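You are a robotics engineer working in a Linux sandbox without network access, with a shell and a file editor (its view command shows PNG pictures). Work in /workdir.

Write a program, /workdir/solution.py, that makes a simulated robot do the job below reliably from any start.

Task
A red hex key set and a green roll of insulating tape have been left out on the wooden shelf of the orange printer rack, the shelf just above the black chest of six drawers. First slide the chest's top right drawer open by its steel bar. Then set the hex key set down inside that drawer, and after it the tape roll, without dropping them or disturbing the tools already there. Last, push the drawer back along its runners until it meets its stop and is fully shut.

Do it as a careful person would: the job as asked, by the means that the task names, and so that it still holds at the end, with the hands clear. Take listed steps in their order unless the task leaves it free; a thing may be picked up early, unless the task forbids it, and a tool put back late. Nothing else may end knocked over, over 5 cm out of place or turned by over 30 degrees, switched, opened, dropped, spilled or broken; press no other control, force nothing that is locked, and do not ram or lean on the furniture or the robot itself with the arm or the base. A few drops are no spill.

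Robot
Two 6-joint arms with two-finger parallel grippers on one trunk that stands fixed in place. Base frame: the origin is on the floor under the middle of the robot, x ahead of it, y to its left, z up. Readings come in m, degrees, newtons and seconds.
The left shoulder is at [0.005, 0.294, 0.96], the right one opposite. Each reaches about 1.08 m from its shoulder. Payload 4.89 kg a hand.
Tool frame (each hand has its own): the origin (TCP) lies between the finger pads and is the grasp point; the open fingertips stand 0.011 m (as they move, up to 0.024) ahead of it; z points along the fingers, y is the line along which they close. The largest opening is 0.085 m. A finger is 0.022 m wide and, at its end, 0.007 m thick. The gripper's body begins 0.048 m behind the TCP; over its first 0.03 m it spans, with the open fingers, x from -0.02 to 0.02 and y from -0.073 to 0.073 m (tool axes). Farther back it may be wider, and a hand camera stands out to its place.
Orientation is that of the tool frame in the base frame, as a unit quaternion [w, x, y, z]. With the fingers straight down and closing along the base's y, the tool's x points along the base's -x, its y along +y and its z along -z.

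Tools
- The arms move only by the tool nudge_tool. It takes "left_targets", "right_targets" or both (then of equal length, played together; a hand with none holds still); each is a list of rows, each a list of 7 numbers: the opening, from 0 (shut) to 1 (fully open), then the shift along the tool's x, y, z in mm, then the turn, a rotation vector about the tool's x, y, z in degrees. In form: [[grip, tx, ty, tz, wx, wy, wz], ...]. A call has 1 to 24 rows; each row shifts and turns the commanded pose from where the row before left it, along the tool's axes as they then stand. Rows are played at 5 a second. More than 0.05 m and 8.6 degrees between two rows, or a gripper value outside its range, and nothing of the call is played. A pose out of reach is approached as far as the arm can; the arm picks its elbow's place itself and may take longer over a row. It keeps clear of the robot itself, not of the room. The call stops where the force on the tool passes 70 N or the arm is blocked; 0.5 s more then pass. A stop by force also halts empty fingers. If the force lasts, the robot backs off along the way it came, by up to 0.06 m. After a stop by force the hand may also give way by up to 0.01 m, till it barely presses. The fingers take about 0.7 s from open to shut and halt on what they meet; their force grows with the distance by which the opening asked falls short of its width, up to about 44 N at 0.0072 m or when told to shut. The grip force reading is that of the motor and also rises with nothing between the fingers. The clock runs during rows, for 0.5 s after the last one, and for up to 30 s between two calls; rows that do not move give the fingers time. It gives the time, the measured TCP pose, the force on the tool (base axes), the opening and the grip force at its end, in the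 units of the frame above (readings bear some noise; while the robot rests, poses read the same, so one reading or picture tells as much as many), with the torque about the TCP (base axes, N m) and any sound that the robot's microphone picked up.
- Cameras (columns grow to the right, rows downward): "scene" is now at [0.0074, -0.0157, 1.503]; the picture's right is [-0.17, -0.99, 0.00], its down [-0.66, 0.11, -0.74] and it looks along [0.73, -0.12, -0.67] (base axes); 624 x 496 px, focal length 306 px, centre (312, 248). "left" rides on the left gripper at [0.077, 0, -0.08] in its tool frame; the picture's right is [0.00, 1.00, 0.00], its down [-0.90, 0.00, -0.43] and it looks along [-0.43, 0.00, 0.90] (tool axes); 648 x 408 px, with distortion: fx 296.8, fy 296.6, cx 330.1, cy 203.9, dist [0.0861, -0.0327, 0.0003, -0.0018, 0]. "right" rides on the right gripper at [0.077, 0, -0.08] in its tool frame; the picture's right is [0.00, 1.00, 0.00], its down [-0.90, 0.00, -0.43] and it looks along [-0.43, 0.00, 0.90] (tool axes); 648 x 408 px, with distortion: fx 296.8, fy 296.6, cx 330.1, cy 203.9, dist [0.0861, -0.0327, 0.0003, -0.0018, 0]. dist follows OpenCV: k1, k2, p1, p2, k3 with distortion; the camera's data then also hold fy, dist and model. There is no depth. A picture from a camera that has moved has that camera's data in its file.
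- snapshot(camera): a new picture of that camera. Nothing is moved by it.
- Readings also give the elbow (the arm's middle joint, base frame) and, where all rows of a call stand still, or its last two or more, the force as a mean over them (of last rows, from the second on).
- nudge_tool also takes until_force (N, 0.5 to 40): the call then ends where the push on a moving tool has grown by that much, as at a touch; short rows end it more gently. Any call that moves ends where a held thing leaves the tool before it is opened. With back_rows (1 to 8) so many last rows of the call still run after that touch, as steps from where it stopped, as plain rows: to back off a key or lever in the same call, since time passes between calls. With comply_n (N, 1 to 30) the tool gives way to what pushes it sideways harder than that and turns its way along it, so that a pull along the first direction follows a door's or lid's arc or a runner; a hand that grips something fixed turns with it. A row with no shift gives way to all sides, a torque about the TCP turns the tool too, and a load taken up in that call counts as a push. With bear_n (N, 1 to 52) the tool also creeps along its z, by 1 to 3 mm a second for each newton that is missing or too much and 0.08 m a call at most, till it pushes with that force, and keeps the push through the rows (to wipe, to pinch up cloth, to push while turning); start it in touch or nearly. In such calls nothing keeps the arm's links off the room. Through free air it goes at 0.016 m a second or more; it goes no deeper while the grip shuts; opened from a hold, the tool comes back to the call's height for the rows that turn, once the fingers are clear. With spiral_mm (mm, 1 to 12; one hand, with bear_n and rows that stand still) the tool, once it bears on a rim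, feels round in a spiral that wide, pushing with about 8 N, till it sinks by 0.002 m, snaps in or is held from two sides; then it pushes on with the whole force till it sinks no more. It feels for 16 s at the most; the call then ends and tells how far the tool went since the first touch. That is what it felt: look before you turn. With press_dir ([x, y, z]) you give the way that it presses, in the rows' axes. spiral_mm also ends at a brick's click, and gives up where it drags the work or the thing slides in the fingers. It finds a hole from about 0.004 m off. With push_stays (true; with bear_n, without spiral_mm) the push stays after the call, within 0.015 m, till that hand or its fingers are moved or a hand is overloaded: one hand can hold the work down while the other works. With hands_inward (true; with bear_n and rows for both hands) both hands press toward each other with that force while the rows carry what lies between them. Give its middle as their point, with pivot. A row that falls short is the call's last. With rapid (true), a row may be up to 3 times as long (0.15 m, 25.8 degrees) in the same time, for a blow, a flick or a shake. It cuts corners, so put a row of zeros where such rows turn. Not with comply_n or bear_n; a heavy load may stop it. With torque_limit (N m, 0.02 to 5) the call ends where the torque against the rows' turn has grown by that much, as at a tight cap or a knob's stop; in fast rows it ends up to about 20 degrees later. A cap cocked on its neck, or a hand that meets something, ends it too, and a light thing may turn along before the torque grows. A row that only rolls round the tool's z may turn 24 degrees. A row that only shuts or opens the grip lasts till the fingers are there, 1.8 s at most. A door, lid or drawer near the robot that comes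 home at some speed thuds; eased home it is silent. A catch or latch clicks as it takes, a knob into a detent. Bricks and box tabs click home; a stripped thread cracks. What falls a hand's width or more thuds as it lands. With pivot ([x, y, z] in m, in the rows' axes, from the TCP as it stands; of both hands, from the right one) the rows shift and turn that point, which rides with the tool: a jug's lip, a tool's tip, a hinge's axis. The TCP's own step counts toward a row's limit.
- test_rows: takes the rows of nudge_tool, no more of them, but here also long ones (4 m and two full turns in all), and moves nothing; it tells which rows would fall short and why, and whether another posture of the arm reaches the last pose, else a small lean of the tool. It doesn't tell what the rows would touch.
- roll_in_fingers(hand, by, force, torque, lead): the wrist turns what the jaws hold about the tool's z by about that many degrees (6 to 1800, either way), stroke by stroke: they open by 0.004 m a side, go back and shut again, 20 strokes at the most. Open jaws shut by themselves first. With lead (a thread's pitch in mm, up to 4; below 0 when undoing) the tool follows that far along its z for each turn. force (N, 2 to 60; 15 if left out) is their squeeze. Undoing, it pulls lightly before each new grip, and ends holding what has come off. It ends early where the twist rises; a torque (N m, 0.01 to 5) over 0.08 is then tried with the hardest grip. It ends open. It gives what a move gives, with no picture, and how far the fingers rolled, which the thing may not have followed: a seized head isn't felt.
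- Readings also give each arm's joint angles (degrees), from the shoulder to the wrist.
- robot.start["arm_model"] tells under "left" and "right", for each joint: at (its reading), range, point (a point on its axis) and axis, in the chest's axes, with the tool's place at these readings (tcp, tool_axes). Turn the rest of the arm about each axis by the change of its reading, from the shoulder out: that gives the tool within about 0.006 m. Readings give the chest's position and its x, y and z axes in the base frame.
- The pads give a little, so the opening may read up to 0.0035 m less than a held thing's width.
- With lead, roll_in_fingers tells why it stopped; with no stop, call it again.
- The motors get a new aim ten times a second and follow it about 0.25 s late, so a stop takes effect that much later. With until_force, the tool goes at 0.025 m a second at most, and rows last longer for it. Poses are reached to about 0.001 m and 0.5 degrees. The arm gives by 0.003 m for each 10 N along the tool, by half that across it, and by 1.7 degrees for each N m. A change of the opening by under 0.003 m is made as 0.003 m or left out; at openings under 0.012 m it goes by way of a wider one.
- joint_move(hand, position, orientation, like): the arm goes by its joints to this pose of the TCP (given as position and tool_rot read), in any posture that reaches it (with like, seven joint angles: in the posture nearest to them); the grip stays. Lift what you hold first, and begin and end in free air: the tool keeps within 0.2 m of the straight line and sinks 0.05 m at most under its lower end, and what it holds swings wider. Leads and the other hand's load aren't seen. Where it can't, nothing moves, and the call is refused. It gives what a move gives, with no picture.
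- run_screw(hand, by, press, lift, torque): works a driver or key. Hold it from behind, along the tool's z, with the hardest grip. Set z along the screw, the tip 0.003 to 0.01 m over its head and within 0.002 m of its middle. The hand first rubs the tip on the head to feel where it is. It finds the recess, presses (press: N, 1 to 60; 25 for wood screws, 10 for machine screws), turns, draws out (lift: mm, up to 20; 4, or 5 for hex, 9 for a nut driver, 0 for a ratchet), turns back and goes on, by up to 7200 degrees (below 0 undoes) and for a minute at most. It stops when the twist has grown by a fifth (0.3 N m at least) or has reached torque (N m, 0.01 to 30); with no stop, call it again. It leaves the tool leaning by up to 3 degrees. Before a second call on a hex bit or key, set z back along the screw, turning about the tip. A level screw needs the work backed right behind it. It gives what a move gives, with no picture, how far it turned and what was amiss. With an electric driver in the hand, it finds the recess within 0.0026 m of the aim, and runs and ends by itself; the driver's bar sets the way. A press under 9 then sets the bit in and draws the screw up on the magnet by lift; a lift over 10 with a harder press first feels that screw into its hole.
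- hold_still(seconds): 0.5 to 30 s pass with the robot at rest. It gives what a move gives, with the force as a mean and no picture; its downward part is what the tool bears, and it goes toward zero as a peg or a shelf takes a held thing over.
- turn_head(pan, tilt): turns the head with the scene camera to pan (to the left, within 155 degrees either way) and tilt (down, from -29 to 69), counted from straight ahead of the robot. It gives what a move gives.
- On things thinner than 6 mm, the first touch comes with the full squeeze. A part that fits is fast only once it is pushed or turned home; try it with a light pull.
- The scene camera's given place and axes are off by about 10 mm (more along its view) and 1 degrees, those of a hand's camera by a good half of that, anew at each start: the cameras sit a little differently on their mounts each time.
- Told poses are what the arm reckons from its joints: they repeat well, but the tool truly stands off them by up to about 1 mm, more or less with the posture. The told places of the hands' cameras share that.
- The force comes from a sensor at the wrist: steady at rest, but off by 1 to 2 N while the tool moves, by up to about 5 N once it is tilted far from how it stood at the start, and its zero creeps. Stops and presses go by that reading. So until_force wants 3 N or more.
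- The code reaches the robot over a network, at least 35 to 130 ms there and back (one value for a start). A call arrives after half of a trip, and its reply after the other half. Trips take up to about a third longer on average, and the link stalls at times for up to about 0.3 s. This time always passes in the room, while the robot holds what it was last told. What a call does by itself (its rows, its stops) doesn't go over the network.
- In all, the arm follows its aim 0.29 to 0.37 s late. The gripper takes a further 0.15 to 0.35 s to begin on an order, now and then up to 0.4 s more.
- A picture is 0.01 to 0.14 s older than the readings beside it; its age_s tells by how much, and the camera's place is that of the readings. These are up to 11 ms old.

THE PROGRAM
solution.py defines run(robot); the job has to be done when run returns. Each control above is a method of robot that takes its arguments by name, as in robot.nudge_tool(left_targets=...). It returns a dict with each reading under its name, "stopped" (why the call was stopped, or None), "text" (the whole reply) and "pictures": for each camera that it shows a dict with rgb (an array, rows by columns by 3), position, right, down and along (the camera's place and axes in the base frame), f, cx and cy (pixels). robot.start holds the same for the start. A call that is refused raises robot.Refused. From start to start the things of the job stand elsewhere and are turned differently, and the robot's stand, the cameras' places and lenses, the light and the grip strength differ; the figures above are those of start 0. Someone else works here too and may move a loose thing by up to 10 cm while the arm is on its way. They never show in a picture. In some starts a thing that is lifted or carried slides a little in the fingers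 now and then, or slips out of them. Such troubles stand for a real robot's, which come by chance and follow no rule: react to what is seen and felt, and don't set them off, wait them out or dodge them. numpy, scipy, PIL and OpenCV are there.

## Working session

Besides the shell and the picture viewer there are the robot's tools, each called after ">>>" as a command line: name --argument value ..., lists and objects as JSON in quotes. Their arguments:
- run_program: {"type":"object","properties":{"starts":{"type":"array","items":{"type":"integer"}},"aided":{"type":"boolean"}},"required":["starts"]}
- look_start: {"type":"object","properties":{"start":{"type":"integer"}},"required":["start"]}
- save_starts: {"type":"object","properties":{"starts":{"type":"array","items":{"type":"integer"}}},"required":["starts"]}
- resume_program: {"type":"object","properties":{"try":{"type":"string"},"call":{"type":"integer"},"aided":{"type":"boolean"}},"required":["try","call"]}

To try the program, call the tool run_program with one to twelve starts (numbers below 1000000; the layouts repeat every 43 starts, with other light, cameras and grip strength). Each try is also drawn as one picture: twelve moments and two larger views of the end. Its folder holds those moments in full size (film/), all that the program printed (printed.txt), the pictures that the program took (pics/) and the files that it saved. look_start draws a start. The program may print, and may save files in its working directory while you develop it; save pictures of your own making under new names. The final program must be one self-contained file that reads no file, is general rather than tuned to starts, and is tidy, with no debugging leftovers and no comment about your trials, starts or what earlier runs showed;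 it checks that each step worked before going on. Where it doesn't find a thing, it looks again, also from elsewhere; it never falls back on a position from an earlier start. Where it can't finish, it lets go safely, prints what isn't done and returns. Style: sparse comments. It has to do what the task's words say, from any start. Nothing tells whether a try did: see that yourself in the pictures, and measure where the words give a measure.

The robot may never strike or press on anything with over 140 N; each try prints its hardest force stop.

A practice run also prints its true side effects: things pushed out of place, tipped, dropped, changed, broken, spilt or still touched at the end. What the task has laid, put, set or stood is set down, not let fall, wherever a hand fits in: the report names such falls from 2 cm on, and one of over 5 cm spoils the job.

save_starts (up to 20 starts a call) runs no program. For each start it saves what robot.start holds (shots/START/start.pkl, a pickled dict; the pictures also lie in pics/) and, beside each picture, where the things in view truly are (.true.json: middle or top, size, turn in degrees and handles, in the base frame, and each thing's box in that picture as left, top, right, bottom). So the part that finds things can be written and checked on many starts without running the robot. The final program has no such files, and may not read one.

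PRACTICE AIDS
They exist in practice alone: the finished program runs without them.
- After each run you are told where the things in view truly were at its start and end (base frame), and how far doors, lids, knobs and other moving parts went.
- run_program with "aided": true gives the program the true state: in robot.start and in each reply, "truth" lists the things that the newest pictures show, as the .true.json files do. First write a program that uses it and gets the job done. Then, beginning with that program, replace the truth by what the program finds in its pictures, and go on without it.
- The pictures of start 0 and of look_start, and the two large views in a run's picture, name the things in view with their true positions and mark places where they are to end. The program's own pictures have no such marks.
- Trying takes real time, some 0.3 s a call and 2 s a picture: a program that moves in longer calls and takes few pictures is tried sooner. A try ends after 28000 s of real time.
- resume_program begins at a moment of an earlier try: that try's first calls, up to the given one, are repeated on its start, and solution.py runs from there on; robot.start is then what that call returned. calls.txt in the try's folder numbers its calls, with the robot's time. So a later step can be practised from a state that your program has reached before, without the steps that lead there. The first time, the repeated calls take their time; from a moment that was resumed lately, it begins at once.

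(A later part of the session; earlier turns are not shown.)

```bash
cd /workdir && cat parts/p0_head.py parts/p2_move.py parts/p3_view.py
```

```text
"""Open the top right drawer, put the hex key set and the tape roll in it, and shut it.

Planning is done in the rack's frame: the origin is on the floor under the middle of
the shut drawer's bar, x points into the rack, y to the left and z up.
"""
import itertools
from typing import NamedTuple

import cv2
import numpy as np
from scipy.optimize import least_squares, minimize
from scipy.spatial.transform import Rotation

X, Y, Z = np.eye(3)
HANDS = ("left", "right")


class Trouble(Exception):
    """A step could not be done."""


def pose(position=(0, 0, 0), rotation=np.eye(3)):
    out = np.eye(4)
    out[:3, :3], out[:3, 3] = rotation, position
    return out


def turn(axis, degrees):
    return Rotation.from_rotvec(axis * np.radians(degrees)).as_matrix()


def shifted(frame, by):
    return pose(by) @ frame


def apply(frame, points):
    return points @ frame[:3, :3].T + frame[:3, 3]


def grid(*axes):
    return np.stack(np.meshgrid(*axes, indexing="ij"), -1).reshape(-1, len(axes))


def gap_between(a, b):
    """Distance in m and angle in degrees between two poses."""
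    angle = Rotation.from_matrix(a[:3, :3].T @ b[:3, :3]).magnitude()
    return np.linalg.norm(a[:3, 3] - b[:3, 3]), np.degrees(angle)


def between(poses, step=0.02, angle=6.0):
    """The straight path through the poses, cut into short steps."""
    out = [poses[0]]
    for a, b in zip(poses, poses[1:]):
        length, swing = gap_between(a, b)
        count = int(max(1, np.ceil(length / step), np.ceil(swing / angle)))
        spin = Rotation.from_matrix(a[:3, :3].T @ b[:3, :3]).as_rotvec()
        part = np.arange(1, count + 1)[:, None] / count
        turns = a[:3, :3] @ Rotation.from_rotvec(part * spin).as_matrix()
        out += [pose(p, r) for p, r in zip(a[:3, 3] + part * (b - a)[:3, 3], turns)]
    return np.array(out)


def climb(score, guess, steps):
    """The local maximum of score near guess."""
    simplex = guess + np.vstack([np.zeros(len(guess)), np.diag(steps)])
    found = minimize(lambda v: -score(v), guess, method="Nelder-Mead",
                     options={"initial_simplex": simplex, "xatol": 1e-4, "fatol": 1e-4, "maxfev": 400})
    return found.x, -found.fun


# ---------------------------------------------------------------- moving

def rows_for(start, poses, opening, step, angle):
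    """nudge_tool rows that follow the poses, each at most so long."""
    fine = between([start, *poses], step / 4, angle / 4)
    rows, last = [], start
    for here, after in zip(fine[1:], [*fine[2:], None]):
        if after is None or (np.array(gap_between(last, after)) > (step, angle)).any():
            change = np.linalg.inv(last) @ here
            spin = Rotation.from_matrix(change[:3, :3]).as_rotvec(degrees=True)
            rows.append(([min(opening / FULL_OPENING, 1.0), *(1000 * change[:3, 3]), *spin], here))
            last = here
    return rows


DOWN = np.diag([-1.0, 1, -1])
CAMERA_AT, SIGHT = np.array([0.077, 0, -0.08]), 15
RESTS = np.radians([(q1, q2, q3, q2 + q3, 90, 0) for q1 in range(-105, 46, 15)
                    for q2, q3 in ((-30, 110), (-15, 100), (0, 85))])


def lookout_poses(middle, toward, spans):
    """Tool poses whose camera looks at middle from these distances, roughly along toward."""
    aim = Rotation.align_vectors([toward], [Z])[0].as_matrix()
    leans = [(0, 0)] + [(lean, way) for lean in (15, 30, 45) for way in range(0, 360, 45)]
    poses, slants = [], []
    for (lean, way), roll in itertools.product(leans, range(0, 360, 30)):
        sight = aim @ turn(Z, way) @ turn(Y, lean) @ turn(Z, roll)
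        axes = sight @ turn(Y, SIGHT)
        poses += [pose(middle - span * sight[:, 2] - axes @ CAMERA_AT, axes) for span in spans]
        slants += [lean] * len(spans)
    return np.array(poses), np.array(slants)


def share_in_sight(tools, points):
    """The share of the points that each pose's camera shows above the fingers."""
    local = (np.einsum("nji,nkj->nki", tools[:, :3, :3], points - tools[:, None, :3, 3]) - CAMERA_AT) @ turn(Y, -25.5)
    up, aside = local[..., 0] / local[..., 2], local[..., 1] / local[..., 2]
    return ((up < 0.62) & (up > -0.22) & (np.abs(aside) < 0.95)).mean(1)


class Body:
    """The robot, seen from the rack's frame."""

    def __init__(self, robot):
        self.robot, self.now = robot, robot.start
        self.site, self.drawer_out = np.eye(4), 0.0
        self.asked = dict.fromkeys(HANDS, FULL_OPENING)
        self.mount = {"scene": np.eye(4)}

    def tool(self, hand):
        return np.linalg.inv(self.site) @ tool_pose(self.now, hand)

    def joints(self, hand):
        return np.radians(np.delete(self.now[hand + "_joint angles"], 2))

    def force(self, hand):
        return self.now[hand + "_wrist_force"] @ self.site[:3, :3]

    def width(self, hand):
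        return self.now[hand + "_opening"]

    def planner(self, hand, *boxes):
        """A planner for working at the shelf and in the drawer."""
        return Planner(hand, self.site, np.array([*ROOM, *drawer_boxes(self.drawer_out), *boxes]))

    def traveller(self, hand):
        """A planner that also keeps off whatever lies on the shelf and in the drawer."""
        return self.planner(hand, [(-0.03, 1), (0.2, 0.7), (0.9, SHELF_Z + 0.035)],
                            [(FRONT_X - self.drawer_out, 1), (-0.25, 0.25), (0.66, 0.78)])

    def view(self, hand):
        """A new picture from a hand, in the rack's frame."""
        picture = self.robot.snapshot(camera=hand)["pictures"][hand]
        frame = np.linalg.inv(self.site) @ told_frame(picture) @ self.mount[hand]
        return View(picture, frame, self.tool(hand), self.width(hand))

    def nudge(self, hand, rows, **options):
        self.now = self.robot.nudge_tool(**{hand + "_targets": np.array(rows, float).tolist()}, **options)
        return self.now["stopped"]

    def follow(self, hand, poses, step=0.03, angle=6.0, **options):
        """Move the tool through the poses; gives the reason if it was stopped."""
        while True:
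            rows = rows_for(self.tool(hand), poses, self.asked[hand], step, angle)
            stopped = self.nudge(hand, [row for row, _ in rows[:24]], **options)
            if stopped or len(rows) <= 24:
                return stopped
            poses = [p for _, p in rows[24:]]

    def reach(self, hand, poses, step=0.03, angle=6.0):
        """Move through free air and check that the tool arrived."""
        stopped = self.follow(hand, poses, step, angle)
        for _ in range(2):
            miss, swing = gap_between(self.tool(hand), poses[-1])
            if stopped or miss > 0.04 or (miss < 0.002 and swing < 1):
                break
            stopped = self.follow(hand, poses[-1:], step, angle)
        miss, swing = gap_between(self.tool(hand), poses[-1])
        if stopped or miss > 0.008 or swing > 4:
            raise Trouble(f"the {hand} hand did not get where it was sent ({stopped or f'{miss:.3f} m short'})")

    def grip(self, hand, opening):
        self.asked[hand] = opening
        self.nudge(hand, [[min(opening / FULL_OPENING, 1.0)] + [0] * 6])
        return self.width(hand)

    def route(self, hand, goal, alone=False):
        planner = self.traveller(hand)
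        if not alone:
            planner.other = arm_balls(other_hand(hand), self.joints(other_hand(hand)))
        joints = planner.joints(goal)[0]
        path = None if np.isnan(joints[0]) else planner.route(self.joints(hand), joints, self.asked[hand])
        if path is None:
            raise Trouble(f"no free way for the {hand} hand")
        return planner.tools(path[1:])

    def make_way(self, hand, tools):
        """Move the other arm aside if it is near this one at any of the tool poses."""
        other = other_hand(hand)
        joints = self.planner(hand).joints(tools)
        centres, radii = arm_balls(hand, joints[~np.isnan(joints[:, 0])])
        rests = np.vstack([self.joints(other), RESTS])
        own = arm_balls(other, rests)
        gaps = np.min([ball_gap(*own, c[None], radii) for c in centres], 0)
        if gaps[0] > 0.07:
            return
        planner = self.traveller(other)
        scores = np.minimum(gaps / 2, 0.08) + np.minimum(planner.clearance(rests), 0.08) - 0.01 * effort(rests, rests[0])
        for best in [k for k in np.argsort(-scores) if gaps[k] > 0.04 and planner.clearance(rests[k]) > 0.02][:4]:
            try:
                way = self.route(other, planner.tools(rests[best]))
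            except Trouble:
                continue
            return self.reach(other, way, 0.04, 7.5)
        raise Trouble(f"no place to rest the {other} arm")

    def travel(self, hand, goal, work=()):
        """Take the hand to goal, with the other arm clear of its way and of the work that follows."""
        self.make_way(hand, np.array([*self.route(hand, goal, alone=True)[::3], goal, *work]))
        self.reach(hand, self.route(hand, goal), 0.04, 7.5)

    def looks(self, points, toward, spans, hands=HANDS, count=3):
        """Pictures of the points, each from another place."""
        tools, slants = lookout_poses(points.mean(0), toward, spans)
        worth = 0.15 * share_in_sight(tools, points) - 0.0006 * slants
        scores = []
        for hand in hands:
            planner = self.traveller(hand)
            joints = planner.joints(tools)
            room = planner.clearance(joints)
            cost = 0.012 * effort(joints, self.joints(hand)) + 0.05 * np.fmax(joints[:, 0] - 0.8, 0)
            scores.append(np.where(room > 0.02, worth + np.minimum(room, 0.05) - cost, -1))
        scores = np.array(scores)
        cameras = tools[:, :3, 3] + tools[:, :3, :3] @ CAMERA_AT
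        for _ in range(count):
            side, best = np.unravel_index(scores.argmax(), scores.shape)
            if scores[side, best] < -0.5:
                return
            scores[:, np.linalg.norm(cameras - cameras[best], axis=1) < 0.1] = -1
            try:
                self.travel(hands[side], tools[best])
            except Trouble as trouble:
                print(trouble)
                continue
            yield self.view(hands[side])


# ---------------------------------------------------------------- pictures

class View:
    """A picture with its camera's pose (right, down, along) and the hand that carries it."""

    def __init__(self, picture, frame, tool=None, opening=FULL_OPENING):
        self.picture, self.frame, self.tool, self.opening = picture, frame, tool, opening
        self.rgb = np.asarray(picture["rgb"], np.float32)

    def pixels(self, points):
        p = self.picture
        q = (points - self.frame[:3, 3]) @ self.frame[:3, :3]
        depth = np.maximum(q[..., 2], 1e-6)
        x, y = q[..., 0] / depth, q[..., 1] / depth
        r = np.minimum(x * x + y * y, 2.2)
        k1, k2, p1, p2, k3 = p.get("dist", np.zeros(5))
        gain = 1 + k1 * r + k2 * r ** 2 + k3 * r ** 3
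        x, y = np.clip(x, -3, 3), np.clip(y, -3, 3)
        u = p["f"] * (x * gain + 2 * p1 * x * y + p2 * (r + 2 * x * x)) + p["cx"]
        v = p.get("fy", p["f"]) * (y * gain + p1 * (r + 2 * y * y) + 2 * p2 * x * y) + p["cy"]
        return np.where(q[..., 2:] > 0.01, np.stack([u, v], -1) - 0.5, -1e3)

    def sample(self, image, points):
        """The image's values where the points show, and which of them are in the picture."""
        uv = self.pixels(points)
        height, width = image.shape[:2]
        seen = (uv >= 0).all(-1) & (uv[..., 0] < width - 1) & (uv[..., 1] < height - 1)
        flat = np.zeros((-(-seen.size // 1024) * 1024, 2), np.float32)
        flat[:seen.size] = uv.reshape(-1, 2)
        values = cv2.remap(image, flat.reshape(-1, 1024, 2), None, cv2.INTER_LINEAR)
        return values.reshape(len(flat), -1)[:seen.size].reshape(seen.shape + image.shape[2:]), seen

    def rays(self):
        """The direction in which each pixel looks."""
        p = self.picture
        height, width = self.rgb.shape[:2]
        lens = np.array([[p["f"], 0, p["cx"] - 0.5], [0, p.get("fy", p["f"]), p["cy"] - 0.5], [0, 0, 1]])
        uv = grid(np.arange(height), np.arange(width))[:, None, ::-1].astype(float)
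        flat = cv2.undistortPoints(uv, lens, np.array(p.get("dist", np.zeros(5)), float))
        return np.dstack([flat.reshape(height, width, 2), np.ones((height, width))]) @ self.frame[:3, :3].T


def shows_box(origin, rays, boxes):
    """Which rays from origin run into one of the boxes."""
    hit = np.zeros(rays.shape[:-1], bool)
    for box in np.asarray(boxes):
        ends = (box.T - origin) / np.where(rays == 0, 1e-9, rays)[..., None, :]
        hit |= np.maximum(ends.min(-2).max(-1), 0) < ends.max(-2).min(-1)
    return hit


def told_frame(picture):
    axes = np.column_stack([picture[k] for k in ("right", "down", "along")])
    return pose(picture["position"], Rotation.from_matrix(axes).as_matrix())


def tool_pose(readings, hand):
    w, x, y, z = readings[hand + "_tool_rot"]
    return pose(readings[hand + "_position"], Rotation.from_quat([x, y, z, w]).as_matrix())


STRIP = (0.011, 0.0438, 0.0490, -0.0246, 0.0095)


def strip_edges(gap):
    """Point pairs just inside and outside the light strips on the open fingers (tool frame)."""
    x, inner, outer, root, tip = STRIP
    along, across = np.linspace(root + 0.002, tip - 0.002, 12), np.linspace(inner + 0.001, outer - 0.001, 5)
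    edges = ([(x, inner, z, 0, -1, 0) for z in along] + [(x, y, root, 0, 0, -1) for y in across]
             + [(x, outer, z, 0, 1, 0) for z in along] + [(x, y, tip, 0, 0, 1) for y in across])
    edges = np.vstack([edges, np.array(edges) * [1, -1, 1, 1, -1, 1]])
    on_finger = np.tile(np.arange(34) < 17, 2)
    return edges[:, :3] - gap * edges[:, 3:], edges[:, :3] + gap * edges[:, 3:], on_finger


def calibrate(picture, tool):
    """The correction to a hand camera's told frame, from where its own fingers show."""
    told = np.linalg.inv(tool) @ told_frame(picture)
    view = View(picture, told)

    def contrast(image, shifts, gap):
        inside, outside, on_finger = strip_edges(gap)
        a, b = (view.sample(image, p - shifts[:, None])[0] for p in (inside, outside))
        step = np.where(on_finger, np.tanh(1.5 * (a - b).min(-1)), 0.7 * np.tanh(1.5 * np.abs(a - b).max(-1)))
        patchy = np.abs(a - np.median(a, axis=1, keepdims=True)).max(-1)
        return (step - np.tanh(patchy)).mean(1)

    bright = np.log(view.rgb + 20)
    span = np.arange(-0.016, 0.0161, 0.0016)
    shifts = grid(span, span, 1.6 * span) @ told[:3, :3].T
    scores = contrast(cv2.GaussianBlur(bright, (0, 0), 1.5), shifts, 0.002)
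    sharp = cv2.GaussianBlur(bright, (0, 0), 0.8)
    fits = []
    for shift in shifts[np.argsort(-scores)[:4]]:
        for gap in (0.0012, 0.0005):
            shift, score = climb(lambda v: contrast(sharp, v[None], gap)[0], shift, [gap] * 3)
        fits.append((score, shift))
    score, shift = max(fits, key=lambda f: f[0])
    return pose(shift @ told[:3, :3]), score
```

```bash
cd /workdir && cat parts/p4_see.py parts/dbg.py
```

```text
# ---------------------------------------------------------------- finding the rack

def ramp(values, low, high):
    return np.clip((values - low) / (high - low), 0, 1).astype(np.float32)


def site_at(x, y, heading):
    return pose([x, y, 0], turn(Z, heading))


def rack_colours(view, blur):
    """How orange, blue, black and steel-bright each pixel is."""
    r, g, b = view.rgb.transpose(2, 0, 1)
    grey = view.rgb.mean(2)
    layers = [ramp((r - np.maximum(g, b)) / (r + 30), 0.25, 0.45), ramp((b - np.maximum(r, g)) / (b + 30), 0.2, 0.4),
              ramp(grey, 65, 35), ramp(view.rgb.min(2), 35, 110)]
    return cv2.GaussianBlur(np.dstack(layers), (0, 0), blur)


def bar_marks(y, z, clear):
    """Points (x, y, z, weight) that are bright on a bar and dark beside it."""
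    on = grid([0], y + np.linspace(-1, 1, 13) * (BAR_HALF - 0.3 * clear), [z], [1])
    beside = [(on + [dx, 0, dz, 0]) * [1, 1, 1, -0.25] for dx, dz in clear * np.array([(1, 1), (1, -1), (-1, 1), (-1, -1)])]
    ends = [(0, y + sign * (BAR_HALF + d * clear), z, weight)
            for sign in (1, -1) for d, weight in ((-0.3, 2), (0.3, -2), (1.5, -1), (-1.5, 1))]
    return np.vstack([on, *beside, ends])


def rack_marks(clear):
    """For each colour layer, the points (x, y, z, weight) where the rack shows it or does not."""
    length = np.linspace(-0.2, 0.8, 15)
    beams = [grid([-0.02], length, [middle + side * (0.039 + d * clear)], [weight])
             for middle in (0.885, 0.311) for side in (1, -1) for d, weight in ((-0.8, 0.5), (0.8, -0.5))]
    upright = grid([-0.025], [0.865, 0.915], np.linspace(0.15, 1.3, 12), [1])
    chest = grid([FRONT_X], np.linspace(-0.22, 0.76, 10), [0.55, 0.7], [0.5])
    bars = [bar_marks(y, BAR_Z - k * DRAWER_PITCH, clear) for y in (0, COLUMN_Y) for k in range(3)]
    return [np.vstack(beams), upright, chest, np.vstack(bars)]


def support(view, layer, sites, marks):
    """The weighted sum of the layer over the marks, for each of the rack's poses."""
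    points = np.einsum("nij,kj->nki", sites[:, :3, :3], marks[:, :3]) + sites[:, None, :3, 3]
    values, seen = view.sample(np.ascontiguousarray(layer), points)
    return (values * seen) @ marks[:, 3]


def find_rack(views):
    """The rack's pose from pictures in the base frame, or None if they leave it in doubt."""
    soft = [rack_colours(v, 2.5) for v in views]
    sharp = [rack_colours(v, 1.0) for v in views]

    def total(sites, colours, marks):
        return sum(support(v, c[..., k], np.array(sites), m) for v, c in zip(views, colours) for k, m in enumerate(marks))

    length = np.linspace(-1.2, 1.2, 17)
    beams = np.vstack([grid([-0.02], length, [0.885, 0.311], [1]), grid([-0.02], length, [0.6], [-0.5])])
    lines = [site_at(d * np.cos(np.radians(a)), d * np.sin(np.radians(a)), a)
             for a in np.arange(-135, 135.1, 1.5) for d in np.arange(0.4, 1.3, 0.015)]
    line = lines[np.argmax(total(lines, soft, [beams]))]

    wide, fine = rack_marks(0.016), rack_marks(0.009)
    offsets = grid(np.arange(-0.03, 0.031, 0.01), np.arange(-1.5, 1.5, 0.015), [0])
    scores = total([line @ pose(o) for o in offsets], soft, wide)
    best = offsets[np.argmax(scores)]
    rival = offsets[np.argmax(np.where(np.abs(offsets[:, 1] - best[1]) > 0.25, scores, -np.inf))]
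    fits = []
    for offset in (best, rival):
        fit = np.array([offset[0], offset[1], 0])
        for colours, marks in ((soft, wide), (sharp, fine)):
            fit, score = climb(lambda v: total([line @ site_at(*v)], colours, marks)[0], fit, [0.008, 0.01, 0.7])
        fits.append((score, line @ site_at(*fit)))
    (score, site), (second, _) = sorted(fits, key=lambda f: -f[0])
    DBG.append((score, second))
    return site if score > 45 and score > 1.2 * second else None


def refine_rack(view):
    """The correction to the rack's frame from a close picture of the shut chest."""
    fit = np.zeros(3)
    for blur, clear, span in ((4, 0.016, 1.0), (1.5, 0.008, 0.25)):
        colours, marks = rack_colours(view, blur), rack_marks(clear)

        def total(fits):
            sites = np.array([site_at(*f) for f in fits])
            return sum(support(view, colours[..., k], sites, marks[k]) for k in (0, 3))

        fits = fit + span * grid(*(np.linspace(-a, a, 13) for a in (0.03, 0.03, 3.6)))
        fit = fits[np.argmax(total(fits))]
    return site_at(*climb(lambda v: total([v])[0], fit, [0.001, 0.001, 0.1])[0])


def find_bar(view, near, far):
    """How far out the drawer's bar is seen between two bounds and how far aside, or None."""
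    def score(places, layer, clear):
        return support(view, layer, np.array([pose([-out, y, 0]) for out, y in places]), bar_marks(0, BAR_Z, clear))

    soft, sharp = (rack_colours(view, blur)[..., 3] for blur in (4, 1.5))
    places = grid(np.arange(near, far, 0.003), np.arange(-0.021, 0.022, 0.003))
    place = places[np.argmax(score(places, soft, 0.014))]
    place, found = climb(lambda v: score([v], sharp, 0.008)[0], place, [0.003, 0.003])
    DBG.append(('bar', place, found))
    return place if found > 8 else None


# ---------------------------------------------------------------- finding the things

HEX_SET, TAPE = "hex key set", "tape roll"
# Length, width, height and the radius of the corners.
SIZES = {HEX_SET: (0.105, 0.034, 0.028, 0.002), TAPE: (0.062, 0.062, 0.019, 0.031)}
SHELF_ZONE = np.array([(-0.03, 0.30), (0.20, 0.64)])
BEAM = [[(-0.026, -0.003), (-3, 3), (0.84, 0.93)]]


class Thing:
    """A thing lying on a surface at height level."""

    def __init__(self, name, level, x=0.0, y=0.0, heading=0.0):
        self.name, self.level, self.middle = name, level, np.array([x, y])
        self.length, self.width, self.height, self.corner = SIZES[name]
        self.round = self.width == self.length
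        self.heading = 0.0 if self.round else heading
        self.misfit = 0.0

    def outline(self):
        """Points round its bottom and its top."""
        angles = np.radians(np.arange(5, 360, 10))
        ways = np.c_[np.cos(angles), np.sin(angles)]
        rim = self.corner * ways + np.sign(ways) * (np.array([self.length, self.width]) / 2 - self.corner)
        points = np.vstack([np.c_[rim, np.full(len(rim), z)] for z in (0, self.height)])
        return apply(pose([*self.middle, self.level], turn(Z, self.heading)), points)

    def box(self):
        return np.c_[self.outline().min(0), self.outline().max(0)]

    def gap_to(self, points):
        """How far points lie from the thing, seen from above."""
        local = (points[..., :2] - self.middle) @ turn(Z, self.heading)[:2, :2]
        outside = np.abs(local) - np.array([self.length, self.width]) / 2 + self.corner
        return np.linalg.norm(np.maximum(outside, 0), axis=-1) + np.minimum(outside.max(-1), 0) - self.corner


def finger_pixels(view, rays):
    half, tip = view.opening / 2, tip_reach(view.opening)
    boxes = [[(-0.015, 0.015), sorted((sign * (half - 0.003), sign * (half + thick))), (-0.06, end)]
             for sign in (1, -1) for thick, end in ((0.013, tip + 0.003), (0.045, tip - 0.025))]
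    return shows_box(apply(np.linalg.inv(view.tool), view.frame[:3, 3]), rays @ view.tool[:3, :3], boxes)


def fit_outline(view, name, level, pixels, ground, unknown):
    """The lie of the thing whose outline best encloses the pixels; ground is where they point to."""
    angles = np.radians(np.arange(0, 360, 15))
    ways = np.stack([np.cos(angles), np.sin(angles)])
    extent = (pixels @ ways).max(0)
    cut = unknown[tuple(pixels[(pixels @ ways).argmax(0)].T[::-1])]
    middle = ground.mean(0)
    axis = np.linalg.eigh(np.cov(ground.T))[1][:, 1]
    scale = np.linalg.norm(view.frame[:3, 3] - [*middle, level]) / view.picture["f"]

    def misses(v):
        *lie, halo = v
        miss = extent - halo - (view.pixels(Thing(name, level, *lie).outline()) @ ways).max(0)
        return scale * np.r_[np.where(cut & (miss < 0), 0.02 * miss, miss), 1.5 * (halo - 0.4)]

    found = least_squares(misses, [*middle, np.degrees(np.arctan2(axis[1], axis[0])), 0.4],
                          x_scale=[0.01, 0.01, 10, 3], loss="soft_l1", f_scale=0.001, max_nfev=25)
    thing = Thing(name, level, *found.x[:3])
    thing.misfit = np.sqrt((found.fun ** 2).sum() / max((~cut).sum() - 3, 1)) + 0.006 * cut.mean() ** 6
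    return thing


def find_thing(view, name, level, zone, floor=None):
    """The thing on the surface at this level, within the zone's x and y ranges, or None.

    With an earlier map of the floor, it is only looked for where that was bare.
    """
    rays, origin = view.rays(), view.frame[:3, 3]
    ground = origin[:2] + rays[..., :2] * ((level + 0.014 - origin[2]) / np.minimum(rays[..., 2:], -1e-3))
    inside = ((ground > zone[:, 0] - 0.06) & (ground < zone[:, 1] + 0.06)).all(-1)
    hidden = finger_pixels(view, rays) | shows_box(origin, rays, BEAM) | ~inside
    hidden[[0, -1]] = hidden[:, [0, -1]] = True
    if (~hidden).sum() < 500:
        return None
    rgb = cv2.GaussianBlur(view.rgb, (0, 0), 0.8)
    grey = np.median(rgb[~hidden], 0) + 5
    r, g, b = (rgb * np.clip(grey.mean() / grey, 0.8, 1.25)).transpose(2, 0, 1)
    if name == HEX_SET:
        coloured = r - np.maximum(g, b) - np.abs(g - b) > 0.22 * (r + 25)
    else:
        coloured = g - np.maximum(r, b) > 0.16 * (g + 25)
    _, labels, stats, _ = cv2.connectedComponentsWithStats((coloured & ~hidden).astype(np.uint8))
    blobs = [k for k in np.argsort(-stats[:, 4])[:9] if k and stats[k, 4] >= 30]
    middles = {k: ground[labels == k].mean(0) for k in blobs}
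    groups = set()
    for k in blobs:
        near = [j for j in blobs if np.linalg.norm(middles[j] - middles[k]) < 0.06]
        groups |= {frozenset(near)} | {frozenset((k, j)) for j in near}
    unknown = cv2.dilate(hidden.astype(np.uint8), np.ones((5, 5))) > 0
    members = [np.isin(labels, list(group)) for group in groups]
    fits = [fit_outline(view, name, level, np.argwhere(member)[:, ::-1], ground[member], unknown)
            for member in members if np.ptp(ground[member], axis=0).max() > 0.035]
    fits = [f for f in fits if f.misfit < 0.004 and ((f.middle > zone[:, 0]) & (f.middle < zone[:, 1])).all()]
    fits = [f for f in fits if floor is None or (floor.room_at(f.outline()) > 0).mean() > 0.7]
    return min(fits, key=lambda f: f.misfit, default=None)


def see_both(view, name):
    """The named thing and the other one, where the picture shows them on the shelf."""
    return [find_thing(view, n, SHELF_Z, SHELF_ZONE) for n in sorted(SIZES, key=lambda n: n != name)]


class Floor:
    """The bare part of the open drawer's floor, from a picture taken above it."""
    CELL = 0.0025

    def __init__(self, view, out):
        self.corner, self.added = np.array([INNER_X - out, -INNER_Y]), []
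        xs, ys = np.arange(INNER_X - out, 0, self.CELL), np.arange(-INNER_Y, INNER_Y, self.CELL)
        points = grid(xs, ys, [FLOOR_Z]).reshape(len(xs), len(ys), 3)
        image, seen = view.sample(np.log(cv2.GaussianBlur(view.rgb, (0, 0), 1.2) + 20), points)
        rays = points - view.frame[:3, 3]
        walls = np.vstack([drawer_boxes(out)[:4], BEAM])
        walls[:, 2, 0] = np.maximum(walls[:, 2, 0], FLOOR_Z + 0.02)
        seen &= ~finger_pixels(view, rays) & ~shows_box(view.frame[:3, 3], rays, walls)

        def smooth(cells):
            weight = cv2.GaussianBlur(seen.astype(np.float32), (0, 0), cells)[..., None]
            return cv2.GaussianBlur(image * seen[..., None], (0, 0), cells) / np.maximum(weight, 1e-3)

        bare = seen & (np.abs(smooth(0.8) - smooth(3)).max(-1) < 0.07)
        by_wall = (points[..., 0] < xs[0] + 0.035) | (np.abs(points[..., 1]) > INNER_Y - 0.015)
        self.room, self.room_from_tools = (
            self.CELL * cv2.distanceTransform(free.astype(np.uint8), cv2.DIST_L2, 5)
            for free in (np.pad(bare, 1), np.pad(bare | by_wall, 1, constant_values=True)))

    def room_at(self, points, walls=True):
        """How far it is from these points to the nearest thing, unseen part or wall."""
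        cells = np.rint((points[..., :2] - self.corner) / self.CELL).astype(int) + 1
        cells = np.clip(cells, 0, np.array(self.room.shape) - 1)
        return (self.room if walls else self.room_from_tools)[cells[..., 0], cells[..., 1]]


DBG = []




import pickle as _pk, time as _tm
_n=Body.nudge;_log=open('log.txt','w')
def _p(*a): print(*a,file=_log,flush=True)
np.set_printoptions(suppress=True,precision=4,linewidth=200)
def _nudge(self,hand,rows,**o):
    r=_n(self,hand,rows,**o);L=self.now
    _p('  t',L['time_s'],hand[0],len(rows),self.tool(hand)[:3,3],'F',self.force(hand).round(1),'w',L[hand+'_opening'],np.degrees(self.joints(hand)).round().astype(int),o or '',(r or '')[:110],*[l for l in L['text'].split('\n') if 'sound' in l or 'reach' in l or 'heard' in l or 'short' in l])
    return r
Body.nudge=_nudge
_v=Body.view;_k=[0]
def _view(self,camera):
    v=_v(self,camera);_k[0]+=1
    _pk.dump(dict(picture=v.picture,frame=v.frame,site=self.site,out=self.drawer_out,now={k:x for k,x in self.now.items() if k!='pictures'},camera=camera,mount=self.mount[camera]),open('v%02d.pkl'%_k[0],'wb'))
    _p('view',_k[0],camera,'site',self.site[:2,3],round(np.degrees(np.arctan2(self.site[1,0],self.site[0,0])),2),'out %.4f'%self.drawer_out);return v
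Body.view=_view
def _wrap(name,fmt):
    f=globals()[name]
    def g(*a,**k):
        r=f(*a,**k);_p(name,fmt(r,*a));return r
    globals()[name]=g
_wrap('find_thing',lambda t,v,n,*a:n[:3]+(' %s h%.1f mis %.1f'%(t.middle,t.heading,t.misfit*1000) if t else ' None'))
_wrap('find_bar',lambda r,*a:(r,DBG[-1][2]))
_wrap('find_rack',lambda r,*a:DBG[-1])
_wrap('calibrate',lambda r,*a:(r[0][:3,3],r[1]))
_wrap('refine_rack',lambda r,*a:(r[:2,3],np.degrees(r[1,0])))
_wrap('plan_transfer',lambda r,*a:(r[:5],DBG[-1]))
_print=print
def print(*a,**k):
    _print(*a,**k)
    if 'file' not in k: _print('!!',*a,file=_log,flush=True)
```

```bash
cd /workdir && cat parts/p5_plan.py parts/p1_kin.py
```

```text
# ---------------------------------------------------------------- planning the work

AMPLE = 0.04
BAR_OPENING, STAND_OFF = 0.028, 0.08
LEVEL_GRIP = np.array([[0.0, 0, 1], [1, 0, 0], [0, 1, 0]])
BAR_LIES = grid(np.arange(-45, 46, 15), [-8, 0, 5, 20, 35, 50, 62], [0, 180])
BAR_AXES = np.array([turn(Y, pitch) @ turn(Z, yaw) @ LEVEL_GRIP @ turn(Z, roll) for yaw, pitch, roll in BAR_LIES])


def backed(tool, by):
    return tool @ pose(-by * Z)


def finger_lead(axes):
    """How far the fingertips stand toward the rack from the TCP while they are round the bar."""
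    return np.abs(axes[0]) @ [0.011, BAR_OPENING / 2 + 0.007, tip_reach(BAR_OPENING)]


def bar_grip(out, axes):
    """The tool round the bar, with its fingertips just short of the drawer's front."""
    return backed(pose([-out, 0, BAR_Z], axes), max(finger_lead(axes) + 0.002 - FRONT_X, 0) / axes[0, 2])


def plan_slide(hand, site, start, end):
    """The worth and the stages (tool axes, where it ends) of a way to slide the drawer by its bar."""
    stations = np.linspace(start, end, 9)
    planners = [Planner(hand, site, np.vstack([ROOM, drawer_boxes(out)[1:]])) for out in stations]
    grips = np.array([bar_grip(0, axes) for axes in BAR_AXES])

    def room(k, back=0.0):
        tools = shifted(backed(grips, back), -stations[k] * X)
        return np.minimum(planners[k].along(tools[:, None], BAR_OPENING, tips=False), AMPLE)

    rooms = np.array([room(k) for k in range(len(stations))])
    first = np.minimum(np.minimum.accumulate(rooms), room(0, STAND_OFF))
    last = np.minimum(np.minimum.accumulate(rooms[::-1])[::-1], room(-1, STAND_OFF))
    # Square and low-pitched grips are best; the beam allows steep ones only once the drawer is partly out.
    awkward = 0.00008 * np.abs(BAR_LIES[:, 0]) + 0.00002 * np.abs(BAR_LIES[:, 1])
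    change = np.abs(BAR_LIES[:, None] - BAR_LIES) @ [0.00004, 0.00001, 1] + 0.002 * (1 - np.eye(len(grips)))
    worth = (np.minimum(first[:, :, None], last[:, None]) + 0.2 * (first[:, :, None] + last[:, None])
             - awkward[:, None] - awkward - change)
    for index in np.argsort(-worth, axis=None)[:20]:
        k, a, b = np.unravel_index(index, worth.shape)
        swing = between([bar_grip(stations[k], BAR_AXES[n]) for n in (a, b)])
        least = min(first[k, a], last[k, b])
        if least > 0.005 and planners[k].along([swing], BAR_OPENING, tips=False)[0] > 0.7 * least:
            stages = [(BAR_AXES[a], stations[k])] if a != b else []
            return worth[k, a, b], stages + [(BAR_AXES[b], end)]
    return -1, None


# A grip's lean: its tilt about the line along which the fingers close, its roll across that line,
# and how far it is from the thing's middle.
EASY_LEANS = grid(np.arange(-36, 37, 12), [0], [0])
HARD_LEANS = {HEX_SET: grid(np.arange(-48, 49, 12), [-18, -9, 0, 9, 18], [-0.033, 0, 0.033]),
              TAPE: grid(np.arange(-56, 57, 8), [-8, 0, 8], [0])}
HOVER, LIFT, RELEASE = 0.1, 0.045, 0.016


def thing_grips(thing, middles, spins, lean):
    """Tool poses round the thing at these places, with the fingers closing across spin."""
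    axes = turn(Y, lean[0]) @ turn(X, lean[1]) @ DOWN
    height = 0.003 + np.abs(axes[2]) @ [0.011, thing.width / 2 + 0.017, tip_reach(thing.width)]
    local = backed(pose([lean[2], 0, thing.height / 2], axes), (height - thing.height / 2) / -axes[2, 2])
    frames = np.tile(np.eye(4), (len(spins), 1, 1))
    frames[:, :3, :3] = Rotation.from_rotvec(np.outer(spins, Z), degrees=True).as_matrix()
    frames[:, :2, 3], frames[:, 2, 3] = middles, thing.level
    return frames @ local


def finger_marks(opening, lean=(24, 0, 0)):
    """Points round the ground that the fingers cover, about the middle of what they grip."""
    half = 0.012 + 0.0003 * abs(lean[0])
    return grid(lean[2] + np.array([-half, 0, half]), np.outer([1, -1], [opening / 2, opening / 2 + 0.01]).ravel(), [0])


def spun(points, middles, spins):
    turns = Rotation.from_rotvec(np.outer(spins, Z), degrees=True).as_matrix()
    return np.einsum("nij,kj->nki", turns, points) + np.pad(np.atleast_2d(middles), ((0, 0), (0, 1)))[:, None]


def pick_choices(planner, thing, neighbour, lean):
    """Ways (worth, spin, opening) to take the thing off the shelf."""
    spins = np.arange(0, 360, 15) if thing.round else thing.heading + np.array([0, 180])
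    grips = thing_grips(thing, thing.middle, spins, lean)
    paths = np.stack([backed(grips, HOVER), backed(grips, HOVER / 2), grips, shifted(grips, LIFT * Z)], 1)
    choices = []
    for opening in np.unique(np.minimum(thing.width + np.array([0.012, 0.02, 0.032]), FULL_OPENING)):
        marks = spun(finger_marks(opening, lean), thing.middle, spins) + (thing.level + 0.016) * Z
        span = thing.width + thing.height * np.sin(np.radians(abs(lean[1])))
        spare = np.minimum(box_gap(marks, 0, planner.boxes), (opening - span) / 2)
        if neighbour:
            spare = np.minimum(spare, neighbour.gap_to(marks).min(1) + 0.002)
        room = planner.along(paths, opening, tips=False)
        choices += [(min(a, AMPLE) + b, spin, opening) for a, b, spin in zip(room, spare, spins) if a > 0.004 and b > 0.002]
    best = {spin: (worth, spin, opening) for worth, spin, opening in sorted(choices)}
    return sorted(best.values(), reverse=True)


def free_spots(floor, name):
    """Places (x, y, spin) where the thing and the opened fingers fit on bare floor, and the room round them."""
    thing = Thing(name, 0)
    marks = np.vstack([thing.outline()[:36:3], finger_marks(thing.width + RELEASE),
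                       grid(np.linspace(-0.35, 0.35, 7) * thing.length, np.linspace(-0.35, 0.35, 3) * thing.width, [0])])
    spots = grid(np.arange(floor.corner[0] + 0.04, -0.06, 0.015), np.arange(-0.2, 0.21, 0.015), np.arange(0, 360, 30))
    points = spun(marks, spots[:, :2], spots[:, 2])
    room = np.min([floor.room_at(points)] + [other.gap_to(points) for other in floor.added], axis=(0, 2))
    return spots[room > 0.005], room[room > 0.005]


def place_choices(planner, floor, name, spots, room, lean):
    """The worth of setting the thing down at each spot, and the joint angles there."""
    thing = Thing(name, FLOOR_Z)
    grips = thing_grips(thing, spots[:, :2], spots[:, 2], lean)
    paths = np.stack([shifted(grips, up * Z) for up in (0, 0.1, 0.2)], 1)
    gap = planner.along(paths, thing.width + RELEASE, tips=False)
    # A tool in the drawer may stand as high as its sides, so the hand's body keeps off them too.
    balls = hand_balls(thing.width + RELEASE, tips=False)
    centres = np.einsum("nij,kj->nki", grips[:, :3, :3], balls[:, :3]) + grips[:, None, :3, 3]
    beside = floor.room_at(centres, walls=False)
    spare = (np.hypot(beside, np.maximum(centres[..., 2] - FLOOR_Z - 0.09, 0)) - balls[:, 3]).min(1)
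    worth = np.minimum(gap, 0.03) + np.minimum(room, 0.025) + np.minimum(spare, 0.02) + 2 * np.minimum(spare - 0.005, 0)
    return np.where(gap > 0.008, worth, -1), planner.joints(grips)


def plan_carry(planner, thing, spin, lean, spot):
    """The clearance and the poses of a low way from the lifted thing to just over its spot in the drawer."""
    start = np.array([*thing.middle, thing.level + LIFT, spin])
    short = (spot[2] - spin + 180) % 360 - 180
    ways = []
    for swing, out, part, over in itertools.product((short, short - 360 * np.sign(short)), (-0.09, -0.15, -0.22),
                                                    (0.2, 0, 0.5), (0.88, start[2])):
        corners = [start, (out, max(start[1] + 0.4 * out, 0.3), start[2], spin + part * swing),
                   (*spot[:2], over, spin + swing), (*spot[:2], FLOOR_Z + 0.04, spin + swing)]
        ways.append(np.vstack([np.linspace(a, b, 10)[1:] for a, b in zip(corners, corners[1:])]))
    steps = np.concatenate(ways)
    tools = thing_grips(Thing(thing.name, 0), steps[:, :2], steps[:, 3], lean)
    tools[:, 2, 3] += steps[:, 2]
    load = spun(Thing(thing.name, 0).outline()[:36:3], steps[:, :2], steps[:, 3]) + steps[:, None, 2:3] * Z
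    paths = tools.reshape(len(ways), -1, 4, 4)
    gaps = np.minimum(planner.along(paths, thing.width), box_gap(load, 0, planner.boxes).reshape(len(ways), -1).min(1))
    lengths = np.abs(np.diff(ways, axis=1)).sum(1) @ [0.01, 0.01, 0, 0.00002]
    best = np.argmax(np.minimum(gaps, 0.03) - lengths)
    return gaps[best], paths[best]


class Transfer(NamedTuple):
    hand: str
    spin: float
    lean: np.ndarray
    opening: float
    spot: np.ndarray
    carry: np.ndarray


def reaches(body, thing, obstacles, neighbour, floor, leans):
    """Free spots for the thing, and for each arm and lean the ways to pick it and the worth of each spot."""
    spots, room = free_spots(floor, thing.name)
    if not len(spots):
        raise Trouble(f"no bare spot in the drawer for the {thing.name}")
    picks = []
    for hand, lean in itertools.product(HANDS, leans):
        planner = body.planner(hand, *[other.box() for other in obstacles])
        awkward = np.abs(lean) @ [0.0003, 0.001, 0.3]
        choices = [(worth - awkward, *rest) for worth, *rest in pick_choices(planner, thing, neighbour, lean)]
        picks += [(planner, lean, choices)] if choices else []
    picks.sort(key=lambda p: -p[2][0][0])
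    return spots, [(planner, lean, choices, *place_choices(planner, floor, thing.name, spots, room, lean))
                   for planner, lean, choices in picks[:24]]


def crowding(body, tape, floor, spots):
    """How much the tape roll's best spot loses with the hex key set at each of these."""
    others, ways = reaches(body, tape, [], None, floor, EASY_LEANS)
    if not ways:
        return 0
    worths = np.max([picks[0][0] + worths for _, _, picks, worths, _ in ways], 0)
    left = [(worths - 2 * np.maximum(0.065 - Thing(HEX_SET, FLOOR_Z, *spot).gap_to(others), 0)).max() for spot in spots]
    return worths.max() - np.array(left)


def transfers(body, thing, neighbour, floor, leans):
    """The best few ways (worth, Transfer) with these leans."""
    spots, ways = reaches(body, thing, floor.added + ([neighbour] if neighbour else []), neighbour, floor, leans)
    loss = crowding(body, neighbour, floor, spots) if thing.name == HEX_SET and neighbour and ways else 0
    pairs = []
    for planner, lean, picks, worths, joints in ways:
        for worth, spin, opening in picks[:12]:
            there = planner.joints(thing_grips(thing, thing.middle, [spin], lean))[0]
            totals = (worth + worths - loss - 0.003 * effort(joints, there)
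                      - 0.002 * effort(there, body.joints(planner.hand)))
            pairs += [(totals[k], planner, spin, lean, opening, spots[k])
                      for k in np.argsort(-totals)[:3] if worths[k] > -0.5]
    plans = []
    for total, planner, spin, lean, opening, spot in sorted(pairs, key=lambda p: -p[0])[:60]:
        if plans and total < max(p[0] for p in plans):
            break
        gap, carry = plan_carry(planner, thing, spin, lean, spot)
        if gap > 0.006:
            plans.append((total + min(gap - 0.02, 0), Transfer(planner.hand, spin, lean, opening, spot, carry)))
    return plans


def plan_transfer(body, thing, neighbour, floor):
    """How to take the thing from the shelf to a bare spot in the drawer."""
    plans = transfers(body, thing, neighbour, floor, EASY_LEANS)
    if all(worth < 0.06 for worth, _ in plans):
        plans += transfers(body, thing, neighbour, floor, HARD_LEANS[thing.name])
    if not plans:
        raise Trouble(f"neither arm can take the {thing.name} to the drawer")
    DBG.append(max(p[0] for p in plans))
    return max(plans, key=lambda p: p[0])[1]


# ---------------------------------------------------------------- arms and room

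SIDE = {"left": 1, "right": -1}
UPPER_ARM, FOREARM, WRIST_SIDE, WRIST_LINK, TOOL_LENGTH = 0.425, 0.3922, 0.1338, 0.0999, 0.2419
JOINT_LOW = np.radians([-165, -90, 12, -61, 14, -168])
JOINT_HIGH = np.radians([165, 107, 158, 268, 166, 168])
FULL_OPENING = 0.085

SHELF_Z, BAR_Z, FLOOR_Z, FRONT_X = 0.945, 0.762, 0.682, 0.028
BAR_HALF, BAR_WIDTH, COLUMN_Y, DRAWER_PITCH = 0.1, 0.012, 0.555, 0.1485
INNER_X, BACK_X, INNER_Y, TRAVEL = 0.058, 0.42, 0.241, 0.33

# Boxes as x, y and z ranges.
STAND = np.array([[(-0.15, 0.18), (-0.57, 0.57), (0.74, 0.80)],
                  [(-0.16, 0.16), (-0.16, 0.16), (0.00, 0.80)],
                  [(-0.12, -0.02), (-0.03, 0.03), (0.80, 1.45)],
                  [(-0.13, 0.05), (-0.08, 0.08), (1.42, 1.58)]])
ROOM = np.array([[(-0.022, 1), (-3, 3), (0.845, SHELF_Z)],      # beam and shelf
                 [(FRONT_X, 1), (-3, 3), (0, 0.85)],            # chest
                 [(-0.008, 1), (0.45, 0.66), (0, 0.77)],        # its other bars
                 [(-0.008, 1), (-0.1, 0.1), (0, 0.63)],
                 [(-0.050, 1), (-3, -0.28), (0, 0.85)],         # printers below
                 [(-0.220, 1), (-3, -0.245), (0.86, 0.96)],     # foam aprons
                 [(0.008, 1), (-3, 0.224), (0.94, 1.8)],        # printers above
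                 [(-0.020, 1), (-3, -0.11), (0.94, 1.8)],
                 [(-0.035, 1), (0.83, 0.95), (0, 3)],           # upright
                 [(-0.022, 1), (-3, 3), (1.68, 3)],             # upper shelf
                 [(-0.400, 1), (-3, 3), (1.80, 3)],             # open doors on it
                 [(-3, -1.30), (0.88, 3), (0, 0.98)],           # workbench
                 [(0.000, 1), (0.95, 3), (0.3, 1.3)],           # next bay
                 [(0.060, 0.152), (0.556, 0.76), (0.94, 1.012)],  # spool
                 [(0.030, 0.182), (0.572, 0.76), (0.94, 1.012)],
                 [(0.005, 0.207), (0.598, 0.76), (0.94, 1.052)],
                 [(0.022, 0.080), (0.755, 0.83), (0.94, 1.23)],   # spray can
                 [(0.190, 1), (0.465, 0.58), (0.94, 1.25)],     # bottle
                 [(0.215, 1), (0.220, 0.35), (0.94, 1.16)],     # brace
                 [(0.280, 1), (0.220, 0.85), (0.94, 1.30)],     # dryer
                 [(0.500, 1), (-3, 3), (0, 3)]], float)


def drawer_boxes(out):
    """The drawer's bar, front, sides and floor when it stands out so far."""
    boxes = np.array([[(-0.007, FRONT_X), (-BAR_HALF, BAR_HALF), (0.755, 0.769)],
                      [(FRONT_X, INNER_X), (-0.27, 0.27), (0.64, 0.794)],
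                      [(FRONT_X, BACK_X), (INNER_Y, 0.255), (0.66, 0.78)],
                      [(FRONT_X, BACK_X), (-0.255, -INNER_Y), (0.66, 0.78)],
                      [(FRONT_X, BACK_X), (-0.255, 0.255), (0.66, FLOOR_Z)]])
    boxes[:, 0] -= out
    return boxes


def tip_reach(opening):
    """How far the fingertips stand ahead of the TCP."""
    return 0.011 + 0.0572 * (np.sqrt(1 - ((opening / 2 - 0.005) / 0.0572) ** 2) - 0.755)


def other_hand(hand):
    return HANDS[hand == "left"]


def shoulder(hand):
    return np.array([0.06, 0.42 * SIDE[hand], 0.96])


def arm_plane(heading):
    ahead = np.stack([np.cos(heading), np.sin(heading), 0 * heading], -1)
    return ahead, np.cross(Z, ahead)


def forward(hand, joints):
    """Tool poses (base frame) and the arm's corner points for rows of joint angles."""
    side = SIDE[hand]
    q = np.atleast_2d(joints).T[..., None]
    ahead, left = arm_plane(-side * q[0, :, 0])
    inward = -side * left

    def leaning(angle):
        return np.sin(angle) * ahead + np.cos(angle) * Z

    elbow = shoulder(hand) + UPPER_ARM * leaning(q[1])
    wrist = elbow + FOREARM * leaning(q[1] + q[2])
    link = leaning(q[1] + q[2] - q[3] + np.pi / 2)
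    z = np.cos(q[4]) * inward - np.sin(q[4]) * leaning(q[1] + q[2] - q[3])
    x = -np.cos(q[5]) * link + side * np.sin(q[5]) * np.cross(z, link)
    tools = np.tile(np.eye(4), (len(z), 1, 1))
    tools[:, :3] = np.stack([x, np.cross(z, x), z,
                             wrist + WRIST_SIDE * inward + WRIST_LINK * link + TOOL_LENGTH * z], -1)
    return tools, (elbow, wrist, inward, link)


def inverse(hand, tools):
    """Joint angles in the starting posture for tool poses (base frame); NaN where out of reach."""
    side = SIDE[hand]
    x, z = tools[:, :3, 0], tools[:, :3, 2]
    centre = tools[:, :3, 3] - TOOL_LENGTH * z - shoulder(hand)
    radius = np.hypot(centre[:, 0], centre[:, 1])
    heading = np.arctan2(centre[:, 1], centre[:, 0]) + side * np.arcsin(WRIST_SIDE / np.maximum(radius, 0.14))
    ahead, left = arm_plane(heading)
    pitch = np.arctan2(-(z * ahead).sum(1), -z[:, 2])
    link = np.cos(pitch)[:, None] * ahead - np.sin(pitch)[:, None] * Z
    wrist = centre - WRIST_LINK * link
    out, up = (wrist * ahead).sum(1), wrist[:, 2]
    q3 = np.arccos(np.clip((out ** 2 + up ** 2 - UPPER_ARM ** 2 - FOREARM ** 2) / (2 * UPPER_ARM * FOREARM), -1, 1))
    q2 = np.arctan2(out, up) - np.arctan2(FOREARM * np.sin(q3), UPPER_ARM + FOREARM * np.cos(q3))
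    q4 = (q2 + q3 - pitch + 1.3) % (2 * np.pi) - 1.3
    q5 = np.arccos(np.clip(-side * (left * z).sum(1), -1, 1))
    q6 = np.arctan2(side * (x * np.cross(z, link)).sum(1), -(x * link).sum(1))
    joints = np.stack([-side * heading, q2, q3, q4, q5, q6], -1)
    joints[(joints < JOINT_LOW).any(1) | (joints > JOINT_HIGH).any(1) | (radius < 0.2)] = np.nan
    return joints


def hand_balls(opening, tips):
    """Balls (x, y, z, radius) round the wrist and gripper in the tool frame."""
    half = opening / 2
    balls = [(0, 0, -0.265, 0.05), (0, 0, -0.225, 0.05), (0, 0, -0.18, 0.045), (0, 0, -0.14, 0.044),
             (0, 0, -0.10, 0.043), (0.083, 0, -0.093, 0.026), (0.055, 0, -0.11, 0.02), (-0.045, 0, -0.11, 0.025)]
    for sign in (1, -1):
        balls += [(0, sign * (0.042 + 0.22 * half), -0.068, 0.024), (0, sign * (half + 0.014), -0.038, 0.018)]
        if tips:
            balls.append((0, sign * (half + 0.004), tip_reach(opening) - 0.012, 0.012))
    return np.array(balls)


def arm_balls(hand, joints, opening=FULL_OPENING, tips=True):
    """Centres and radii of balls that cover the arm (base frame), from the shoulder out."""
    tools, (elbow, wrist, inward, link) = forward(hand, joints)
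    root = shoulder(hand) + 0 * elbow
    balls = [(root, 0.08), (root - 0.1 * Z, 0.08)]
    balls += [(root + t * (elbow - root) + 0.138 * inward, r)
              for t, r in zip(np.linspace(0, 1, 7), (0.08, 0.062, 0.06, 0.06, 0.06, 0.062, 0.08))]
    balls += [(elbow + t * (wrist - elbow) + 0.007 * inward, r)
              for t, r in zip(np.linspace(0, 1, 8), (0.072, 0.06, 0.05, 0.047, 0.047, 0.047, 0.05, 0.06))]
    balls += [(wrist + a * inward + b * link, 0.05) for a, b in ((0.07, 0), (0.134, -0.025), (0.134, 0.04))]
    own = hand_balls(opening, tips)
    carried = np.einsum("nij,kj->nki", tools[:, :3, :3], own[:, :3]) + tools[:, None, :3, 3]
    return (np.concatenate([np.stack([c for c, _ in balls], 1), carried], 1),
            np.r_[[r for _, r in balls], own[:, 3]])


def box_gap(centres, radii, boxes):
    gap = np.full(len(centres), np.inf)
    for low, high in boxes.transpose(0, 2, 1):
        outside = np.maximum(np.maximum(low - centres, centres - high), 0)
        gap = np.minimum(gap, (np.sqrt((outside ** 2).sum(-1)) - radii).min(1))
    return gap


def ball_gap(a, radii_a, b, radii_b):
    square = (a ** 2).sum(-1)[:, :, None] + (b ** 2).sum(-1)[:, None] - 2 * a @ b.transpose(0, 2, 1)
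    return (np.sqrt(np.maximum(square, 0)) - radii_a[:, None] - radii_b).min((1, 2))


def effort(a, b):
    """A measure of the arm's way between joint angles."""
    return np.nan_to_num(np.linalg.norm(np.subtract(a, b) * [2, 2, 1.5, 0.7, 0.7, 0.3], axis=-1))


class Planner:
    """Reach and clearance of one arm. site is the rack's pose in the base frame."""

    def __init__(self, hand, site, boxes, other=None):
        self.hand, self.site, self.boxes, self.other = hand, site, boxes, other

    def joints(self, tools):
        return inverse(self.hand, self.site @ np.reshape(tools, (-1, 4, 4)))

    def tools(self, joints):
        return np.linalg.inv(self.site) @ forward(self.hand, joints)[0]

    def clearance(self, joints, opening=FULL_OPENING, tips=True):
        """The room that the arm has at each row of joint angles; nearness to a joint's limit counts too."""
        joints = np.atleast_2d(joints)
        gap = np.full(len(joints), -1.0)
        reached = np.flatnonzero(~np.isnan(joints[:, 0]))
        for rows in np.array_split(reached, len(reached) // 2000 + 1) if len(reached) else ():
            c, r = arm_balls(self.hand, joints[rows], opening, tips)
            q = joints[rows].T
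            outreach = UPPER_ARM * np.sin(q[1]) + FOREARM * np.sin(q[1] + q[2]) + WRIST_LINK * np.cos(q[1] + q[2] - q[3])
            gaps = [outreach - 0.16, box_gap(apply(np.linalg.inv(self.site), c[:, 3:]), r[3:], self.boxes),
                    box_gap(c[:, 4:], r[4:], STAND),
                    ball_gap(c[:, 22:], r[22:], c[:, :16], r[:16]) + 0.01,
                    ball_gap(c[:, 13:22], r[13:22], c[:, :6], r[:6]),
                    (np.linalg.norm(c - shoulder(other_hand(self.hand)), axis=-1) - r).min(1) - 0.24,
                    0.005 + 0.3 * np.minimum(joints[rows] - JOINT_LOW, JOINT_HIGH - joints[rows]).min(1)]
            if self.other is not None:
                gaps.append(ball_gap(c, r + 0.02, *self.other))
            gap[rows] = np.min(gaps, 0)
        return gap

    def along(self, paths, opening=FULL_OPENING, tips=True):
        """The least clearance on each of several tool paths of equal length."""
        paths = np.asarray(paths)
        joints = self.joints(paths).reshape(len(paths), -1, 6)
        jumps = np.abs(np.diff(joints, axis=1)).max((1, 2), initial=0)
        joints[np.isnan(joints).any((1, 2)) | (jumps > 0.8)] = np.nan
        return self.clearance(joints.reshape(-1, 6), opening, tips).reshape(len(paths), -1).min(1)

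    def route(self, start, goal, opening=FULL_OPENING):
        """Joint angles in short steps through free air, by way of up to two points."""
        def line(a, b):
            return np.linspace(a, b, int(np.abs(a - b).max() / 0.035) + 2)

        def length(*points):
            return effort(points[:-1], points[1:]).sum()

        ends = [(q, self.clearance(q, opening)[0] - 0.002) for q in (start, goal)]
        rng = np.random.default_rng(0)
        for margin in (0.05, 0.03, 0.015):
            def free(a, b):
                path = line(a, b)
                needed = [gap + 0.04 * np.abs(path - q).max(1) for q, gap in ends]
                return (self.clearance(path, opening) >= np.minimum(margin, np.min(needed, 0))).all()

            if free(start, goal):
                return line(start, goal)
            vias = (start + rng.uniform(-0.1, 1.1, (500, 1)) * (goal - start)
                    + rng.normal(size=(500, 6)) * rng.uniform(0.05, 0.6, (500, 1)))
            vias = np.clip(vias, JOINT_LOW, JOINT_HIGH)
            vias = vias[(self.clearance(vias, opening) > margin) & ~np.isnan(self.joints(self.tools(vias))[:, 0])]
            outward, homeward = [], []
            for via in sorted(vias, key=lambda v: length(start, v, goal))[:150]:
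                first, last = free(start, via), free(via, goal)
                if first and last:
                    return np.vstack([line(start, via), line(via, goal)[1:]])
                outward += [via] if first else []
                homeward += [via] if last else []
            for a, b in sorted(itertools.product(outward, homeward), key=lambda v: length(start, *v, goal))[:150]:
                if free(a, b):
                    return np.vstack([line(start, a), line(a, b)[1:], line(b, goal)[1:]])
        return None
```

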